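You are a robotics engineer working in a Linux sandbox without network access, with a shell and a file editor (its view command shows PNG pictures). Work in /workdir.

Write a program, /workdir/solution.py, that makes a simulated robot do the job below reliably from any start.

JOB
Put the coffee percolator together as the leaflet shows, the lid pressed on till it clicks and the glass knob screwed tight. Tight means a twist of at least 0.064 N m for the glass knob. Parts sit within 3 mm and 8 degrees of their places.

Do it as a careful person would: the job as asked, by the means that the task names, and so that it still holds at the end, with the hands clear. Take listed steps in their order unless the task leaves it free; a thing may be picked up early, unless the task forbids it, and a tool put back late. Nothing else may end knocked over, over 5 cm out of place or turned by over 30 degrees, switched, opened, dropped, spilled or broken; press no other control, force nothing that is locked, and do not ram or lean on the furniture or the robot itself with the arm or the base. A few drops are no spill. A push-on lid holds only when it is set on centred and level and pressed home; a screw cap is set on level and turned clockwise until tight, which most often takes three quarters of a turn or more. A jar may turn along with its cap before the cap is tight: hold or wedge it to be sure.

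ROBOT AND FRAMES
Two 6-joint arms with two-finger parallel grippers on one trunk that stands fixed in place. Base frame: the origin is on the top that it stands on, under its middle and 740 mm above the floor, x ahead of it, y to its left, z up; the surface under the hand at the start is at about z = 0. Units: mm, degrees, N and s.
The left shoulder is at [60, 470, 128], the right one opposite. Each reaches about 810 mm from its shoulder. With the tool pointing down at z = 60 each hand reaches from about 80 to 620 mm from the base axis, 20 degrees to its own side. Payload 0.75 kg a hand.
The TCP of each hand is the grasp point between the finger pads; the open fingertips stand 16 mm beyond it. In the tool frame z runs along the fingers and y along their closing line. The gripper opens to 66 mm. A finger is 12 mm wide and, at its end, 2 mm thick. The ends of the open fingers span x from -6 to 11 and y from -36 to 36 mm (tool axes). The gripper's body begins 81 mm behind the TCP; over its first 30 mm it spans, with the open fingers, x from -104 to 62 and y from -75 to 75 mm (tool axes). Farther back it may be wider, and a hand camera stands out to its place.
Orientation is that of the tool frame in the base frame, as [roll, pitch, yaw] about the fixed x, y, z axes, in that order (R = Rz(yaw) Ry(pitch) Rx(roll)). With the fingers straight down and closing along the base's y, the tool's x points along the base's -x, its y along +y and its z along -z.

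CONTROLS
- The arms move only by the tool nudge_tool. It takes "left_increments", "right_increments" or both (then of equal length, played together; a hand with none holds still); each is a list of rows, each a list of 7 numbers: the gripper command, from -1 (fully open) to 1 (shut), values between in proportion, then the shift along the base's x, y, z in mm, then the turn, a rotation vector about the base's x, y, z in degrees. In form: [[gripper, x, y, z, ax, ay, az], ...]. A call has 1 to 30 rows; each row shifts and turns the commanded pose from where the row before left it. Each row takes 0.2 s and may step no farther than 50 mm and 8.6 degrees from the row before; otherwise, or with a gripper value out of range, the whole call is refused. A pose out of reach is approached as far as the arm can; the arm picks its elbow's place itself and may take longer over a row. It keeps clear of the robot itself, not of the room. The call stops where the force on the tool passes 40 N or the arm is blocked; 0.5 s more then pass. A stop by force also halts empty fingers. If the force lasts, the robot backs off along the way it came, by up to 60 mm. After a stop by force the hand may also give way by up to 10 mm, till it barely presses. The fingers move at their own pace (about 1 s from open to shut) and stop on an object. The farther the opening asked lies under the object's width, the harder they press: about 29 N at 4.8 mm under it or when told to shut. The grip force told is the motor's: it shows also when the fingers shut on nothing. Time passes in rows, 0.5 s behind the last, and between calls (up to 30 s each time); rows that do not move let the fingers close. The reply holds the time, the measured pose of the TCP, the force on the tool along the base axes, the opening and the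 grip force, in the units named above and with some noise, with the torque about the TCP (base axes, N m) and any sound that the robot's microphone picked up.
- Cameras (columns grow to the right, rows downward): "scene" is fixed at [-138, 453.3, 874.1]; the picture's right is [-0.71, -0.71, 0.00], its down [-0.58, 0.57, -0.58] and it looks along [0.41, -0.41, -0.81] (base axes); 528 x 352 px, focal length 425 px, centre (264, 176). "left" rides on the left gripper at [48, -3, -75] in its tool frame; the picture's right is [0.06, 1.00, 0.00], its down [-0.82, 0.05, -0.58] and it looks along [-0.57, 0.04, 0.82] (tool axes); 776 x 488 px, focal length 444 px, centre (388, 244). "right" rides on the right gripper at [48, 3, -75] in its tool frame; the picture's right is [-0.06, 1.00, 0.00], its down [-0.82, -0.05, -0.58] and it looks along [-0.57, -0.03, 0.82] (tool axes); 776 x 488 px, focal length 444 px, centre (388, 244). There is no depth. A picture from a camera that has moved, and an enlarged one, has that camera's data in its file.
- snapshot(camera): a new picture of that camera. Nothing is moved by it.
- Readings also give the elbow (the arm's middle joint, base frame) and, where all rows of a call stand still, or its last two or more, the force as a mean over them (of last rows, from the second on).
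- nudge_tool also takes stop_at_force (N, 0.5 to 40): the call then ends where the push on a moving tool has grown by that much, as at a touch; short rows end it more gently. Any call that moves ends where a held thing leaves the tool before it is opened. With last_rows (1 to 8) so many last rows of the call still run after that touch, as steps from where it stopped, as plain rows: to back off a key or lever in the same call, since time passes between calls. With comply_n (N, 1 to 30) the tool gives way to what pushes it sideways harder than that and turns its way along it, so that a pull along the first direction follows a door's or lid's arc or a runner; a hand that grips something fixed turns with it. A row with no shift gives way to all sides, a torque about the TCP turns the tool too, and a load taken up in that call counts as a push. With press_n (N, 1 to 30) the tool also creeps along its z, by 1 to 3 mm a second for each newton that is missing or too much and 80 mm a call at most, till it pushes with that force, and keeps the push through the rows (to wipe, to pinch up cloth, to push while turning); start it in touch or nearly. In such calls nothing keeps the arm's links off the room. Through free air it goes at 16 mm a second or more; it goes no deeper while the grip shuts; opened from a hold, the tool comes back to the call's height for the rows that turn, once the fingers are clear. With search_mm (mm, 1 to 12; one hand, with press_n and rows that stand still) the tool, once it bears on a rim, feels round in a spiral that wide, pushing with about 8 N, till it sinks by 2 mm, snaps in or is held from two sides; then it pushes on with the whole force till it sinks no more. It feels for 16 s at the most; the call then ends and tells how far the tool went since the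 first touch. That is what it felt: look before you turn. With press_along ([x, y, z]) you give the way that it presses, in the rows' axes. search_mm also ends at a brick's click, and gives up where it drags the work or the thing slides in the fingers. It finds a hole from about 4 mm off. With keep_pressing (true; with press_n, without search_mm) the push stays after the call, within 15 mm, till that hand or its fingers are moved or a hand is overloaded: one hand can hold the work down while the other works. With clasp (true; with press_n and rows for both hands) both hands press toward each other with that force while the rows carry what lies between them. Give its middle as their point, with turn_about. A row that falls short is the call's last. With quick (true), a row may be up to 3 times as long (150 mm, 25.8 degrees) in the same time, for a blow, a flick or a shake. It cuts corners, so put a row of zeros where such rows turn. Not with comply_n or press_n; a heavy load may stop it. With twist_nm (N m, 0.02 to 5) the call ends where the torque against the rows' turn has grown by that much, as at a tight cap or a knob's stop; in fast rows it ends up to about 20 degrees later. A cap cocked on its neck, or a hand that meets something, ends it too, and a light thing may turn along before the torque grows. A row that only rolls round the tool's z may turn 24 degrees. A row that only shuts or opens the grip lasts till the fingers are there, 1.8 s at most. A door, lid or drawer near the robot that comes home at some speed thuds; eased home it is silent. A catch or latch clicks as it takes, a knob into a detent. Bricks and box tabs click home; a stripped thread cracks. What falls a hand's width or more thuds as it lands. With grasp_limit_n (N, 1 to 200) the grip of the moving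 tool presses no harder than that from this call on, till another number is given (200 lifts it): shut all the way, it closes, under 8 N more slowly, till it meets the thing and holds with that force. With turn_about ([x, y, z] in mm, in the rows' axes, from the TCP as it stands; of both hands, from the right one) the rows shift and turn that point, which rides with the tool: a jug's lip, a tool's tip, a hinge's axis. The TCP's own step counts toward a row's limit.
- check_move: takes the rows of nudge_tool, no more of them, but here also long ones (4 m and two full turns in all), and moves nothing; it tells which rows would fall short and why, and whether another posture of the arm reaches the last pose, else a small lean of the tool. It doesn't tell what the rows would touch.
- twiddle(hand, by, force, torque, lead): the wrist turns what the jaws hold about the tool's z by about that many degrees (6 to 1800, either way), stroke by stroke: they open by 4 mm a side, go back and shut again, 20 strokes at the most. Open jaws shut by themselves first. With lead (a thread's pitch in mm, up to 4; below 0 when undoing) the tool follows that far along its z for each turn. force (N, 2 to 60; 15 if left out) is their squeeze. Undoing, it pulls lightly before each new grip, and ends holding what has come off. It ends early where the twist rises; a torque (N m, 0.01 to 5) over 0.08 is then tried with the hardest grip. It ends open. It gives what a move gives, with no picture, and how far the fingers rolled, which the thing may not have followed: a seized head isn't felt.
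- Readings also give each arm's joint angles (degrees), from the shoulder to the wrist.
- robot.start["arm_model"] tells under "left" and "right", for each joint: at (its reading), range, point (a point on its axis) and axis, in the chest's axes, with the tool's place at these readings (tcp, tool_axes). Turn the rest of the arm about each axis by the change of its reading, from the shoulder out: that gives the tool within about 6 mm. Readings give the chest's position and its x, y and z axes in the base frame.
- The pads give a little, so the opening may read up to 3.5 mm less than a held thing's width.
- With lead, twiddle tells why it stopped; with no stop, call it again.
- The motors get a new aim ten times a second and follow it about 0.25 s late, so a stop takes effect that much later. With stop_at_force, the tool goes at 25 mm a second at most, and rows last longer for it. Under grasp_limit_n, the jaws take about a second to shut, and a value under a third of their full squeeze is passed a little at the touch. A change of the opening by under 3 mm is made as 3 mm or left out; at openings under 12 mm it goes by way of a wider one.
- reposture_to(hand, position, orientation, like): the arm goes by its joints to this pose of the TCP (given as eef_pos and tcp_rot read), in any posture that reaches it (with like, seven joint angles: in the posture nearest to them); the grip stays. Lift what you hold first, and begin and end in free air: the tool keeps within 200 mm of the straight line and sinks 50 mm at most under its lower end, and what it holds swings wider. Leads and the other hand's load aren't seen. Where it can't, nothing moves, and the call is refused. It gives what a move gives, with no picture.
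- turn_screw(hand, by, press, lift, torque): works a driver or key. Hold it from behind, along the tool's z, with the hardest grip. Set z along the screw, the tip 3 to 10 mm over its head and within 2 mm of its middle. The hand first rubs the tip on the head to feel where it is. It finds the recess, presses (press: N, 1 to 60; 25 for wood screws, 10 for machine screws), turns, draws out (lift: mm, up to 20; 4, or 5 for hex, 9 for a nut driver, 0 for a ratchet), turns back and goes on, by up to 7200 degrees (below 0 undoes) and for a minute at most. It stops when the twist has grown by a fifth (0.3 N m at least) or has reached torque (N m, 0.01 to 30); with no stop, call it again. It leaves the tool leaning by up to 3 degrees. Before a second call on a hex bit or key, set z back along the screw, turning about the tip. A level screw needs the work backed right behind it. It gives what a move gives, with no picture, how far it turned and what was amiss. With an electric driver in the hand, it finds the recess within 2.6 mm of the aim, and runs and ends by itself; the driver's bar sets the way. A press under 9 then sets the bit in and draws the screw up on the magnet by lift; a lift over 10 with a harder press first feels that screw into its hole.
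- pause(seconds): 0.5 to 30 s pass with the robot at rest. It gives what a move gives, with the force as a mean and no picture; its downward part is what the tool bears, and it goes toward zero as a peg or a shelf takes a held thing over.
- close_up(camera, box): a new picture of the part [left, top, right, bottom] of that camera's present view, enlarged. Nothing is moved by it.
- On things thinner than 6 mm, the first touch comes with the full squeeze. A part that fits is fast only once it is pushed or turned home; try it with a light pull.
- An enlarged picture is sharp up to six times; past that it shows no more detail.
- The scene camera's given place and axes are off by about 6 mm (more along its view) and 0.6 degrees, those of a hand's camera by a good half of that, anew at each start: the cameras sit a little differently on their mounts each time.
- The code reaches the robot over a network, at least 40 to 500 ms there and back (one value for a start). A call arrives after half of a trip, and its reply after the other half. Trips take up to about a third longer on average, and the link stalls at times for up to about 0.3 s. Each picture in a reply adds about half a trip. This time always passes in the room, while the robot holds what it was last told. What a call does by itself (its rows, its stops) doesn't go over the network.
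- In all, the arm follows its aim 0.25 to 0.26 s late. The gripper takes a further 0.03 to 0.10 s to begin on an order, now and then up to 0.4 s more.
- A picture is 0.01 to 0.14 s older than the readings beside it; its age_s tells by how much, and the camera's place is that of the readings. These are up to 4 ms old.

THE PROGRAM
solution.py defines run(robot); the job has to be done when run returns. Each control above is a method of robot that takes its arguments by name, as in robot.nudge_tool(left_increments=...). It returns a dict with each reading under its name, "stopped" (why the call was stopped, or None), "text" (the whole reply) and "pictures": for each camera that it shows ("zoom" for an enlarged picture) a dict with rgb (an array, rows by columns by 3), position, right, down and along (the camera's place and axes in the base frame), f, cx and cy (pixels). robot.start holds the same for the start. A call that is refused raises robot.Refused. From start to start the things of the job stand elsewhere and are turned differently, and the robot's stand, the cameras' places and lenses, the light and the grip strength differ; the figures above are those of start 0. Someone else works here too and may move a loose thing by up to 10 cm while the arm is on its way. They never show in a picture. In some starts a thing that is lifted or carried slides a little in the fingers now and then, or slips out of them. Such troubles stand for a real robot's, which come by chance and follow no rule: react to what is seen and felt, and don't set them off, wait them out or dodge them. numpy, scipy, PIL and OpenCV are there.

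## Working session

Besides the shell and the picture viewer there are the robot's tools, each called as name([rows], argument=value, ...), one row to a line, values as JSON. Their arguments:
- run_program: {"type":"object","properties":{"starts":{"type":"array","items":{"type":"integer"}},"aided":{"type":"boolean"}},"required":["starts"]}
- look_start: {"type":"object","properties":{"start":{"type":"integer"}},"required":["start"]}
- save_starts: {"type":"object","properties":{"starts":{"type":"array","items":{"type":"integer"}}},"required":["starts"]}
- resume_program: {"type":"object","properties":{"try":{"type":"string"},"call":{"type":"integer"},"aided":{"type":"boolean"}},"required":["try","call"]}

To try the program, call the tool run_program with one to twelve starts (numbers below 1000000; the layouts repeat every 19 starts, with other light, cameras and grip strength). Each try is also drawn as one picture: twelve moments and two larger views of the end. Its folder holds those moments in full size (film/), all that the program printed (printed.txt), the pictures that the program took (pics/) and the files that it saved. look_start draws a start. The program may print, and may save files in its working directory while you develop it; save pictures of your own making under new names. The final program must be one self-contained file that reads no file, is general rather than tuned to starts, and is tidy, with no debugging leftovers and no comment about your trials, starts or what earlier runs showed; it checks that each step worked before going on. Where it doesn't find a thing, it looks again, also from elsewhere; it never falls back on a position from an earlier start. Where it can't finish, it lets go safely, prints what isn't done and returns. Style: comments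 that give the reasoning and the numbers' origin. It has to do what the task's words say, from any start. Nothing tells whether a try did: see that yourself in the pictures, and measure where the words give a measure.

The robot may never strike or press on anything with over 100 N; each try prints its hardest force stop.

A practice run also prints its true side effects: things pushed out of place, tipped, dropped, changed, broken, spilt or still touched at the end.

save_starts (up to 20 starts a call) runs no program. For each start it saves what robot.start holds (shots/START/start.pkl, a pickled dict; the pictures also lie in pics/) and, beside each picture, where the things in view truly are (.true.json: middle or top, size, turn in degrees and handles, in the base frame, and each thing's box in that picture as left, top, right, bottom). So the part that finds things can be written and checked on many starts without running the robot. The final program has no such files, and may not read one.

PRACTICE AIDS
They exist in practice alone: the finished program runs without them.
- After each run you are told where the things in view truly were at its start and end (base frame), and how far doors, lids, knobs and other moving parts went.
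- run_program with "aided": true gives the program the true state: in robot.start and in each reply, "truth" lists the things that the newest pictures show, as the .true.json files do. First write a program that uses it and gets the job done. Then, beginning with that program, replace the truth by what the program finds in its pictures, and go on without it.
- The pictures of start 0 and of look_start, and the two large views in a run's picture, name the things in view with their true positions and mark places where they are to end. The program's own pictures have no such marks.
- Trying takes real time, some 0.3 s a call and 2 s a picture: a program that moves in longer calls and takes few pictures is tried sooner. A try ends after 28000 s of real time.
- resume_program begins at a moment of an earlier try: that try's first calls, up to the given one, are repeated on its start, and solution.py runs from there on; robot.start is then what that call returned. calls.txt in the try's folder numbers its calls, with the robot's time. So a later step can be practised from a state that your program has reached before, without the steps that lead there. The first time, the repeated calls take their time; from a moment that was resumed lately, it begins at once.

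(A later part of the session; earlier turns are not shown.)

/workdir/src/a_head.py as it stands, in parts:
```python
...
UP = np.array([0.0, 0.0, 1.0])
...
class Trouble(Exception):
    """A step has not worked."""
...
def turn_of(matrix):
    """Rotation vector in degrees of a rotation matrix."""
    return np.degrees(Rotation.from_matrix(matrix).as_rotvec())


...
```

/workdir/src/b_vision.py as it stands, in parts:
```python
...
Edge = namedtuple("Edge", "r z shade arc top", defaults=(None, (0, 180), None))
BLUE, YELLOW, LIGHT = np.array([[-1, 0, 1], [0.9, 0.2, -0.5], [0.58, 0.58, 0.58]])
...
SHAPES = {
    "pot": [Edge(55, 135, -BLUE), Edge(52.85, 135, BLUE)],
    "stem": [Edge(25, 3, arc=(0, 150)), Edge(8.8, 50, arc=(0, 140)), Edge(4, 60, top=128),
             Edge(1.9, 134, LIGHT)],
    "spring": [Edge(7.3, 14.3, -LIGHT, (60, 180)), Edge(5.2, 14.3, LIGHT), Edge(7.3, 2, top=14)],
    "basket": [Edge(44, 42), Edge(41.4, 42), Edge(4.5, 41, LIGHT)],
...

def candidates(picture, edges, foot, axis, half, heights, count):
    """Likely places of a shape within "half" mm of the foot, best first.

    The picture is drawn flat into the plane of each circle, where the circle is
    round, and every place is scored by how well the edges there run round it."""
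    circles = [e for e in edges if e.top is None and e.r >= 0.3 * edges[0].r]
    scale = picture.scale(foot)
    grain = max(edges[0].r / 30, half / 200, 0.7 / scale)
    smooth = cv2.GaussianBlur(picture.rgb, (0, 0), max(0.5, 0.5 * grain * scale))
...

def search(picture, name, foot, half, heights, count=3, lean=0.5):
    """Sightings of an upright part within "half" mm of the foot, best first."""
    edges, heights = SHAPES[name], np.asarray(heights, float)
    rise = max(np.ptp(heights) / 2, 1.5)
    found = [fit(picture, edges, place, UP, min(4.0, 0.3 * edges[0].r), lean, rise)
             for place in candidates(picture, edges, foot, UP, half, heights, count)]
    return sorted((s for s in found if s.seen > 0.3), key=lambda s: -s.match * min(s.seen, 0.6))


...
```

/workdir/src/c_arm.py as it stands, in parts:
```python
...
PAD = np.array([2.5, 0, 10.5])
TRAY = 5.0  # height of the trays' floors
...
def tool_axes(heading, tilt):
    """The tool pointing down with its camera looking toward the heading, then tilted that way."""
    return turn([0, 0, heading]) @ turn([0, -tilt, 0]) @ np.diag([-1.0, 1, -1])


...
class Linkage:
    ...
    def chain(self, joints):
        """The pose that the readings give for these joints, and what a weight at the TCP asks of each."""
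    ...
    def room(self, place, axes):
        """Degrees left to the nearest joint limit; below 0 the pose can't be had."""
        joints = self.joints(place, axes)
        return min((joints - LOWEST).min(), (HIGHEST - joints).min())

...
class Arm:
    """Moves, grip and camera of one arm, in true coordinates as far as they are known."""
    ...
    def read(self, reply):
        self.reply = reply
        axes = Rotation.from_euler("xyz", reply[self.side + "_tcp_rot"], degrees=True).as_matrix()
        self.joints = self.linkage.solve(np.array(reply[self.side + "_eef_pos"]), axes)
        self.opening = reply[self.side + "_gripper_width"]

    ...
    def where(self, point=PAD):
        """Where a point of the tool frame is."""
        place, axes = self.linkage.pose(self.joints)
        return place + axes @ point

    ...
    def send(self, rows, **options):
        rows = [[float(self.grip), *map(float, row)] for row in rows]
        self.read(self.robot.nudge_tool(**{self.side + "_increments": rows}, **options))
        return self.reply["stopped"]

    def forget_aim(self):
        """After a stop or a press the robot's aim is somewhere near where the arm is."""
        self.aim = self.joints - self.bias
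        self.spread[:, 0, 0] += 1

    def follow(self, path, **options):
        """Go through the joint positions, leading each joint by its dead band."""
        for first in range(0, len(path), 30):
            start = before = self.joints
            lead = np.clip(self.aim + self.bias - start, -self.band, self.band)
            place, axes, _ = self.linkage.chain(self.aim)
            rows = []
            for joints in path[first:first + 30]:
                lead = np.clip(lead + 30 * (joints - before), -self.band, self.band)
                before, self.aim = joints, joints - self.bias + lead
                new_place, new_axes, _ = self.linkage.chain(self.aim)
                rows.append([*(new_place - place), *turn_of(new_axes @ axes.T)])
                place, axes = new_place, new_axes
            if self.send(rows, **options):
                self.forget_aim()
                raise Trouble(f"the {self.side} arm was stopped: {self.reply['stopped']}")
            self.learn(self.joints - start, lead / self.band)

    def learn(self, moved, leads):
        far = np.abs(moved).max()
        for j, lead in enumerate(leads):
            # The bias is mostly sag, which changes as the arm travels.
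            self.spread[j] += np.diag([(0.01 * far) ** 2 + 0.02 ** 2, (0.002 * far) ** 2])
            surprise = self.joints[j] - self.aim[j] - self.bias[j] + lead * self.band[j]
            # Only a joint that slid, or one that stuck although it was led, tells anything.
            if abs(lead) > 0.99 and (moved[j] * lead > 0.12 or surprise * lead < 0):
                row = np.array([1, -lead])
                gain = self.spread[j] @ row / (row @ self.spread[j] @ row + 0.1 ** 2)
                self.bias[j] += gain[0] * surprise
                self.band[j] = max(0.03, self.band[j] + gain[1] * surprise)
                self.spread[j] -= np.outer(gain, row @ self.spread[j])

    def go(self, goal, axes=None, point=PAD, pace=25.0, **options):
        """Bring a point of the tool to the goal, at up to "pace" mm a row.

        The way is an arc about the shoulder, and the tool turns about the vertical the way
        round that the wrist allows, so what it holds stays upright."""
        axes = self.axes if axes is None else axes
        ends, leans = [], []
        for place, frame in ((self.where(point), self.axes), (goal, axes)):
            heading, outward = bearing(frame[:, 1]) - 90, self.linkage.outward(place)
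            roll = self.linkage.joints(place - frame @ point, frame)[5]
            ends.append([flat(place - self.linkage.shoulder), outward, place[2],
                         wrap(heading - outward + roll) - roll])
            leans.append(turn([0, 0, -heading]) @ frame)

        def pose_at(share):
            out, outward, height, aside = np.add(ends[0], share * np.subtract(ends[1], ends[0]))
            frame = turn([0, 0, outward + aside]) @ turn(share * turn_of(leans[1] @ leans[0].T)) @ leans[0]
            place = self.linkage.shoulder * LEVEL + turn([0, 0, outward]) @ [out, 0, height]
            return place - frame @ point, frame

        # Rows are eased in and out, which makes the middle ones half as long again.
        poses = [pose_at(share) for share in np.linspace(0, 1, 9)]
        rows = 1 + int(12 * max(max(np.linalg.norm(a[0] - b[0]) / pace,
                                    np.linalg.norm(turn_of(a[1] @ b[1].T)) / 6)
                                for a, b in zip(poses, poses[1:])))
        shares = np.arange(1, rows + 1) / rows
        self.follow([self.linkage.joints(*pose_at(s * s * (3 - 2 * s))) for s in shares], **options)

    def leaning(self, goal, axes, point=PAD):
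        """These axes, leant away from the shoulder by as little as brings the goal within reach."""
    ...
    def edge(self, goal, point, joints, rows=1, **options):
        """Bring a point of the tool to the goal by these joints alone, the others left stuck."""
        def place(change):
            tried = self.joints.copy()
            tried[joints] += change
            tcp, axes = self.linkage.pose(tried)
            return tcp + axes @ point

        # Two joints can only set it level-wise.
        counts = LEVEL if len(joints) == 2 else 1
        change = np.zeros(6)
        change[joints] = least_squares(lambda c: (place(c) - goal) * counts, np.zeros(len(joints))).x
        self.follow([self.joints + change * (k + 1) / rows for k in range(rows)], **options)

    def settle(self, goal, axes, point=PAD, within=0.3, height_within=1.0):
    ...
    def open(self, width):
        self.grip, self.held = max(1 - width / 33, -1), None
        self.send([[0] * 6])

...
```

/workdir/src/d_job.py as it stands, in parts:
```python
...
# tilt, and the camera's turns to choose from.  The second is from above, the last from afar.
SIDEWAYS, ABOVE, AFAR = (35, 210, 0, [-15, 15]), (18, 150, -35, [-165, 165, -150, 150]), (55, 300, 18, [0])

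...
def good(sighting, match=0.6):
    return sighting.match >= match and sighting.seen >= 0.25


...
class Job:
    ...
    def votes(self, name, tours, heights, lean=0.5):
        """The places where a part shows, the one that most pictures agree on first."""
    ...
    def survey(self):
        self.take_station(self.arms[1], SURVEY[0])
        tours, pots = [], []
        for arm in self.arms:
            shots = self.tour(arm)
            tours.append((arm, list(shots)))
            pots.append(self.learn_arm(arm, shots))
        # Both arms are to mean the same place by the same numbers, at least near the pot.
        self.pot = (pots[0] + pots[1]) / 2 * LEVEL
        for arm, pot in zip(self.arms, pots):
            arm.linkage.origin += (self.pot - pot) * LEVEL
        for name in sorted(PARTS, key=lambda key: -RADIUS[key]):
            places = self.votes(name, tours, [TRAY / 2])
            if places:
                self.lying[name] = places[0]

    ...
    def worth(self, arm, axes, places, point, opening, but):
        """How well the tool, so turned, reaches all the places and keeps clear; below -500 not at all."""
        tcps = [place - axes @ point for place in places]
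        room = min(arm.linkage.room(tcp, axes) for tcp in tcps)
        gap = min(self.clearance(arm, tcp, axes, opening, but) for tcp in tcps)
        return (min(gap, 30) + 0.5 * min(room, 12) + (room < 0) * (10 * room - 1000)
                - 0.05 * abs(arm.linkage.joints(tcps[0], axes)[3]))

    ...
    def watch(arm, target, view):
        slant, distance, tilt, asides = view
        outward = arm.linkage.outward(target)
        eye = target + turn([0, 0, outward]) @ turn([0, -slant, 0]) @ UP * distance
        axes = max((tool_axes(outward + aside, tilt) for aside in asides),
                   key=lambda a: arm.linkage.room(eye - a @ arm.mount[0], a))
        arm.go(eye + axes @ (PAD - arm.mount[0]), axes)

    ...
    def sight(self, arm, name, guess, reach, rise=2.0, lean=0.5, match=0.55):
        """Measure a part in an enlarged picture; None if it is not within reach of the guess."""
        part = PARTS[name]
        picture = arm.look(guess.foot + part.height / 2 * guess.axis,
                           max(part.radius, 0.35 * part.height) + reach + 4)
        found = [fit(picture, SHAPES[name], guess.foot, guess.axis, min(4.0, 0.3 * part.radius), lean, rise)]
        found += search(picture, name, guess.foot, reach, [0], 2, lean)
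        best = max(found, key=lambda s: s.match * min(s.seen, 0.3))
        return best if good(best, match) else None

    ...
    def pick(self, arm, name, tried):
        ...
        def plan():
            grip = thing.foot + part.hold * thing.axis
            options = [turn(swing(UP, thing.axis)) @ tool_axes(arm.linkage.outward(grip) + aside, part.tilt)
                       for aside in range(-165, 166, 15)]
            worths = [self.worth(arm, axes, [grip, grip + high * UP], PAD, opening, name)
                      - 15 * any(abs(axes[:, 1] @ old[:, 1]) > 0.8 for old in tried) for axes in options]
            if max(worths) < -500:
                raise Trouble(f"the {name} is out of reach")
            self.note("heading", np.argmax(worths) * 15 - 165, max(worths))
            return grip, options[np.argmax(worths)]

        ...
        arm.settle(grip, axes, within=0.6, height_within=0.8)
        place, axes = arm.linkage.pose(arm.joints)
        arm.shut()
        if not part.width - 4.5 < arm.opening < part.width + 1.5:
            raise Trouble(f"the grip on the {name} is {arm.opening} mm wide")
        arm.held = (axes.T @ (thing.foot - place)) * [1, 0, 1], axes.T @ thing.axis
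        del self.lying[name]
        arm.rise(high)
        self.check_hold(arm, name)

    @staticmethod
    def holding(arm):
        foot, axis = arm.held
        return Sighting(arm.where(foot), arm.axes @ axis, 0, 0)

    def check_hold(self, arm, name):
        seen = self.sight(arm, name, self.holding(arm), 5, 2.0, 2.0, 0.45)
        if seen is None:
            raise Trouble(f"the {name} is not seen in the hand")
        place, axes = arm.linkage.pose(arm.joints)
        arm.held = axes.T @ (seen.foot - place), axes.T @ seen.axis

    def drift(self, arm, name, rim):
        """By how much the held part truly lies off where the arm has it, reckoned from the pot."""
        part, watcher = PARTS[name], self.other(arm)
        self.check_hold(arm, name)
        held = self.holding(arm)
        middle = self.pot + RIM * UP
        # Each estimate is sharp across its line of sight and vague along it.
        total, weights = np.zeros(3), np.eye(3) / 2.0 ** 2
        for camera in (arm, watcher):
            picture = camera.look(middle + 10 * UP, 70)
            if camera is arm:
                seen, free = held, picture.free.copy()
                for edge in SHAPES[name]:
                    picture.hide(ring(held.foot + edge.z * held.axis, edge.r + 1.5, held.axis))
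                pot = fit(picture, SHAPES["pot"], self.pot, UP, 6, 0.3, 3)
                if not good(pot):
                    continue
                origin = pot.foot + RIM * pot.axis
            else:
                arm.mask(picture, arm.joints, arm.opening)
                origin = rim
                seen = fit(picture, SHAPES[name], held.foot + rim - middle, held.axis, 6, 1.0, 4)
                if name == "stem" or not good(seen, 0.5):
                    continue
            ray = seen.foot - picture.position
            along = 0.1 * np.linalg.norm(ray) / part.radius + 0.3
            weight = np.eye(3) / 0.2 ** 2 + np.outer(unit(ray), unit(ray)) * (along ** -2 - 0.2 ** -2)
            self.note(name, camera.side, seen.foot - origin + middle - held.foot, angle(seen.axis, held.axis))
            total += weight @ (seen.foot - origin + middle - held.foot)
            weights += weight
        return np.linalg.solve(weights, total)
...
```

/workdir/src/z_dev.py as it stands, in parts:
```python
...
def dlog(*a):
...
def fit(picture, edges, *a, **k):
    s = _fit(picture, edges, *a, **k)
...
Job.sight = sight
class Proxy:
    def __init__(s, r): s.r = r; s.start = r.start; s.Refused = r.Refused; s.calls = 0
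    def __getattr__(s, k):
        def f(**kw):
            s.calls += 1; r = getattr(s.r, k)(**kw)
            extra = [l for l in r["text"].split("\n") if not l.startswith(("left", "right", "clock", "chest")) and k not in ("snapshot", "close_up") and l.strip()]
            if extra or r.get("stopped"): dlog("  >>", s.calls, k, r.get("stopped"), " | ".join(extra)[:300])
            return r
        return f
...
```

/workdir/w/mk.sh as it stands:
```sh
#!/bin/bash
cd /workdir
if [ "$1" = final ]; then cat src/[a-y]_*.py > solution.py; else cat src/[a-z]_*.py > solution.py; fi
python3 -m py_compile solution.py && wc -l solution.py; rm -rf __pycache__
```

View /workdir/w/a.png

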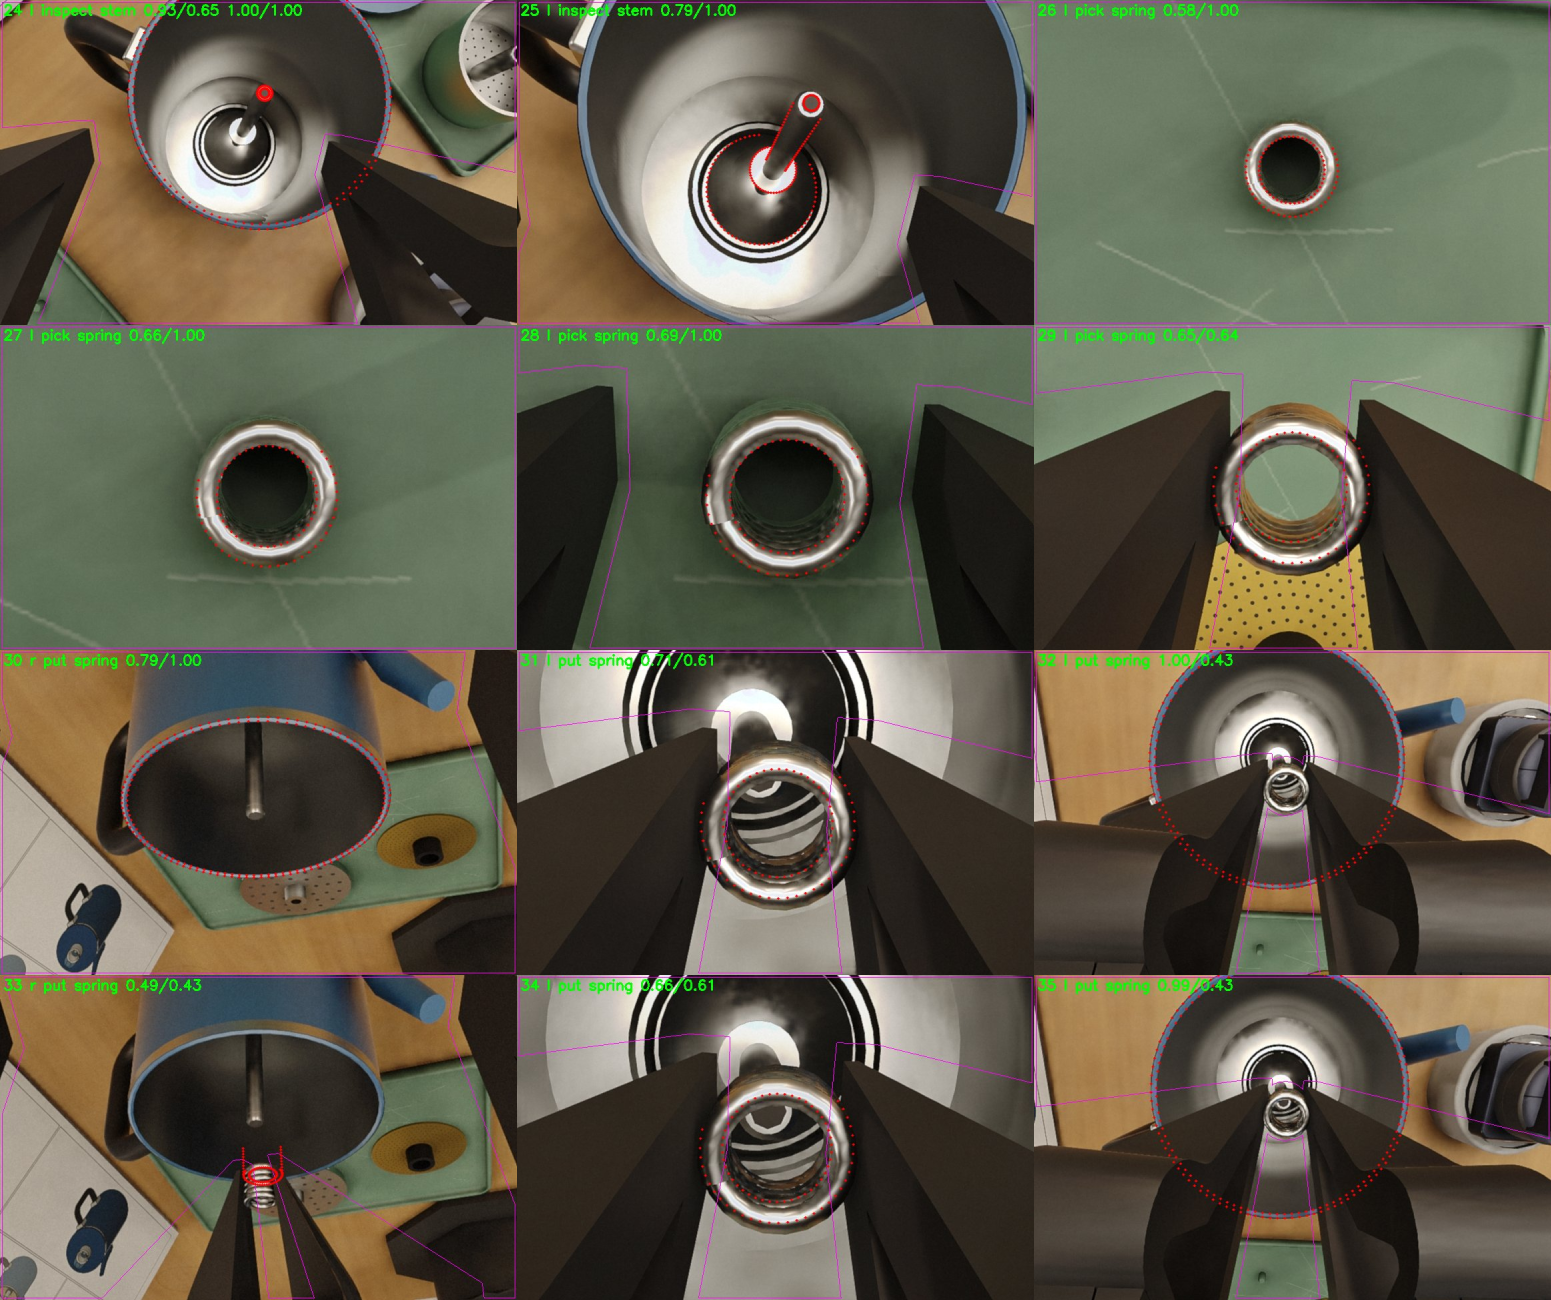

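```bash
cd /workdir; python3 - <<'E'
s=open('src/b_vision.py').read()
s=s.replace('''"spring": [Edge(7.3, 14.3, -LIGHT, (60, 180)), Edge(5.2, 14.3, LIGHT), Edge(7.3, 2, top=14)],''','''"spring": [Edge(6.9, 14.3, -LIGHT), Edge(5, 14.3, LIGHT)],''')
s=s.replace('''def search(picture, name, foot, half, heights, count=3, lean=0.5):
    """Sightings of an upright part within''','''def search(picture, name, foot, half, heights, count=3, lean=0.5, axis=UP):
    """Sightings of a part within''')
s=s.replace('''fit(picture, edges, place, UP, min(''','''fit(picture, edges, place, axis, min(''').replace('''candidates(picture, edges, foot, UP, half''','''candidates(picture, edges, foot, axis, half''')
s=s.replace('''    rise = max(np.ptp(heights) / 2, 1.5)
''','''    # The spring's round wire gives no sharp size, so its height is taken as told.
    rise = 0.1 if name == "spring" else max(np.ptp(heights) / 2, 1.5)
''')
open('src/b_vision.py','w').write(s)

s=open('src/c_arm.py').read()
a=s.index('    def follow('); b=s.index('    def learn(')
s=s[:a]+'''    def follow(self, path, idle=(), **options):
        """Go through the joint positions, leading each joint by its dead band.

        Idle joints are aimed at the middle of theirs, where they stick best."""
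        start = before = self.joints
        lead = np.clip(self.aim + self.bias - start, -self.band, self.band)
        lead[list(idle)] = 0
        place, axes, _ = self.linkage.chain(self.aim)
        rows = []
        for joints in path:
            lead = np.clip(lead + 30 * (joints - before), -self.band, self.band)
            before, self.aim = joints, joints - self.bias + lead
            new_place, new_axes, _ = self.linkage.chain(self.aim)
            row = np.r_[new_place - place, turn_of(new_axes @ axes.T)]
            pieces = 1 + int(max(np.linalg.norm(row[:3]) / 49, np.linalg.norm(row[3:]) / 8.5))
            rows += [row / pieces] * pieces
            place, axes = new_place, new_axes
        for first in range(0, len(rows), 30):
            if self.send(rows[first:first + 30], **options):
                self.forget_aim()
                raise Trouble(f"the {self.side} arm was stopped: {self.reply['stopped']}")
        self.learn(self.joints - start, lead / self.band)

'''+s[b:]
s=s.replace('''        shares = np.arange(1, rows + 1) / rows
        self.follow([self.linkage.joints(*pose_at(s * s * (3 - 2 * s))) for s in shares], **options)
''','''        legs = 1 + rows // 30
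        shares = np.linspace(0, 1, rows // legs + 2)[1:]
        for leg in range(legs):
            self.follow([self.linkage.joints(*pose_at((leg + s * s * (3 - 2 * s)) / legs)) for s in shares],
                        **options)
''')
s=s.replace('''        self.follow([self.joints + change * (k + 1) / rows for k in range(rows)], **options)''','''        self.follow([self.joints + change * (k + 1) / rows for k in range(rows)],
                    set(range(6)) - set(joints), **options)''')
open('src/c_arm.py','w').write(s)

s=open('src/d_job.py').read()
s=s.replace("(18, 150, -35, [-165, 165, -150, 150])","(12, 180, -33, [-165, 165])")
s=s.replace('''        axes = max((tool_axes(outward + aside, tilt) for aside in asides),
                   key=lambda a: arm.linkage.room(eye - a @ arm.mount[0], a))
        arm.go(eye + axes @ (PAD - arm.mount[0]), axes)''','''        axes = tool_axes(outward + min(asides, key=lambda aside: abs(aside + arm.joints[5])), tilt)
        goal = eye + axes @ (PAD - arm.mount[0])
        arm.go(goal, arm.leaning(goal, axes))''')
s=s.replace('''        found = [fit(picture, SHAPES[name], guess.foot, guess.axis, min(4.0, 0.3 * part.radius), lean, rise)]
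        found += search(picture, name, guess.foot, reach, [0], 2, lean)''','''        if name == "spring":
            rise, lean = 0.1, 0.1
        found = [fit(picture, SHAPES[name], guess.foot, guess.axis, min(4.0, 0.3 * part.radius), lean, rise)]
        found += search(picture, name, guess.foot, reach, [0], 2, lean, guess.axis)''')
s=s.replace('''            places = self.votes(name, tours, [TRAY / 2])''','''            places = self.votes(name, tours, [TRAY])''')
s=s.replace('''                   for aside in range(-165, 166, 15)]
        axes = max(options, key=lambda a: self.worth(arm, a, [line + part.entry * UP, line + part.release * UP],
                                                     foot, part.width, "pot"))''','''                   for aside in ([-165, 165] if part.tilt else [-60, 0, 60])]
        axes = min(options, key=lambda a: abs(arm.linkage.joints(line + over * UP - a @ foot, a)[5] - arm.joints[5]))''')
s=s.replace('''        self.check_hold(arm, name)
        held = self.holding(arm)
''','''        # Deep in the pot the stem's foot can't be told from the ring that it goes into.
        if self.holding(arm).foot[2] > 100:
            self.check_hold(arm, name)
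        held = self.holding(arm)
''')
s=s.replace('''        for camera in (arm, watcher):
''','''        for camera in [arm] if name in ("stem", "spring") else [arm, watcher]:
''')
s=s.replace('''if name == "stem" or not good(seen, 0.5):''','''if not good(seen, 0.5):''')
open('src/d_job.py','w').write(s)
s=open('src/z_dev.py').read()
s=s.replace('class Proxy:','''_edge = Arm.edge
def edge(self, goal, point, joints, *a, **k):
    q = self.joints; m0 = goal - self.where(point); _edge(self, goal, point, joints, *a, **k)
    dlog("        edge", joints, m0, "->", goal - self.where(point), "dq", self.joints - q)
Arm.edge = edge
class Proxy:''')
open('src/z_dev.py','w').write(s)
E
w/mk.sh
```

```text
1113 solution.py
```

run_program(starts=[3])

```text
start 3: the program ran to its end; ended at 421 s after 313 calls; force stops 1, the hardest at 44 N; side effects: perc basket is still touched; picture: runs/011_start3/film.png
truly, at the start (base frame, mm): percolator pot middle [189.0, 12.0, 68.0], turned 23.0 degrees; pump stem middle [278.0, 207.0, 73.0], turned -90.0 degrees; coil spring middle [132.0, 195.0, 13.0], turned 25.0 degrees; coffee basket middle [98.0, -175.0, 26.0], turned -94.0 degrees; mesh filter middle [115.0, 267.0, 13.0], turned 171.0 degrees; water spreader middle [228.0, 295.0, 15.0], turned -90.0 degrees; percolator lid middle [228.0, -180.0, 21.0], turned -80.0 degrees; glass knob middle [154.0, -333.0, 16.0], turned 143.0 degrees; percolator leaflet middle [465.0, 143.0, 133.0], turned -87.0 degrees; pump tray middle [193.0, 257.0, 7.0], turned -90.0 degrees; basket tray middle [169.0, -212.0, 6.0], turned -94.0 degrees
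truly, at the end (base frame, mm): percolator pot middle [189.0, 12.0, 68.0], turned 23.0 degrees; pump stem middle [184.0, 10.0, 72.0], turned 96.0 degrees; coffee basket middle [187.0, 22.0, 158.0], turned -95.0 degrees; mesh filter middle [115.0, 267.0, 13.0], turned 171.0 degrees; water spreader middle [228.0, 295.0, 15.0], turned -90.0 degrees; percolator lid middle [228.0, -180.0, 21.0], turned -80.0 degrees; glass knob middle [154.0, -333.0, 16.0], turned 143.0 degrees; pump tray middle [193.0, 257.0, 7.0], turned -90.0 degrees; basket tray middle [169.0, -212.0, 6.0], turned -94.0 degrees; percolator leaflet middle [465.0, 143.0, 133.0], turned -87.0 degrees
Not done: the right arm was stopped: stopped in row 14 (right hand): the force on the tool passed its limit at 44 N (the readings are from after the stop); the commanded pose is now the measured one
```

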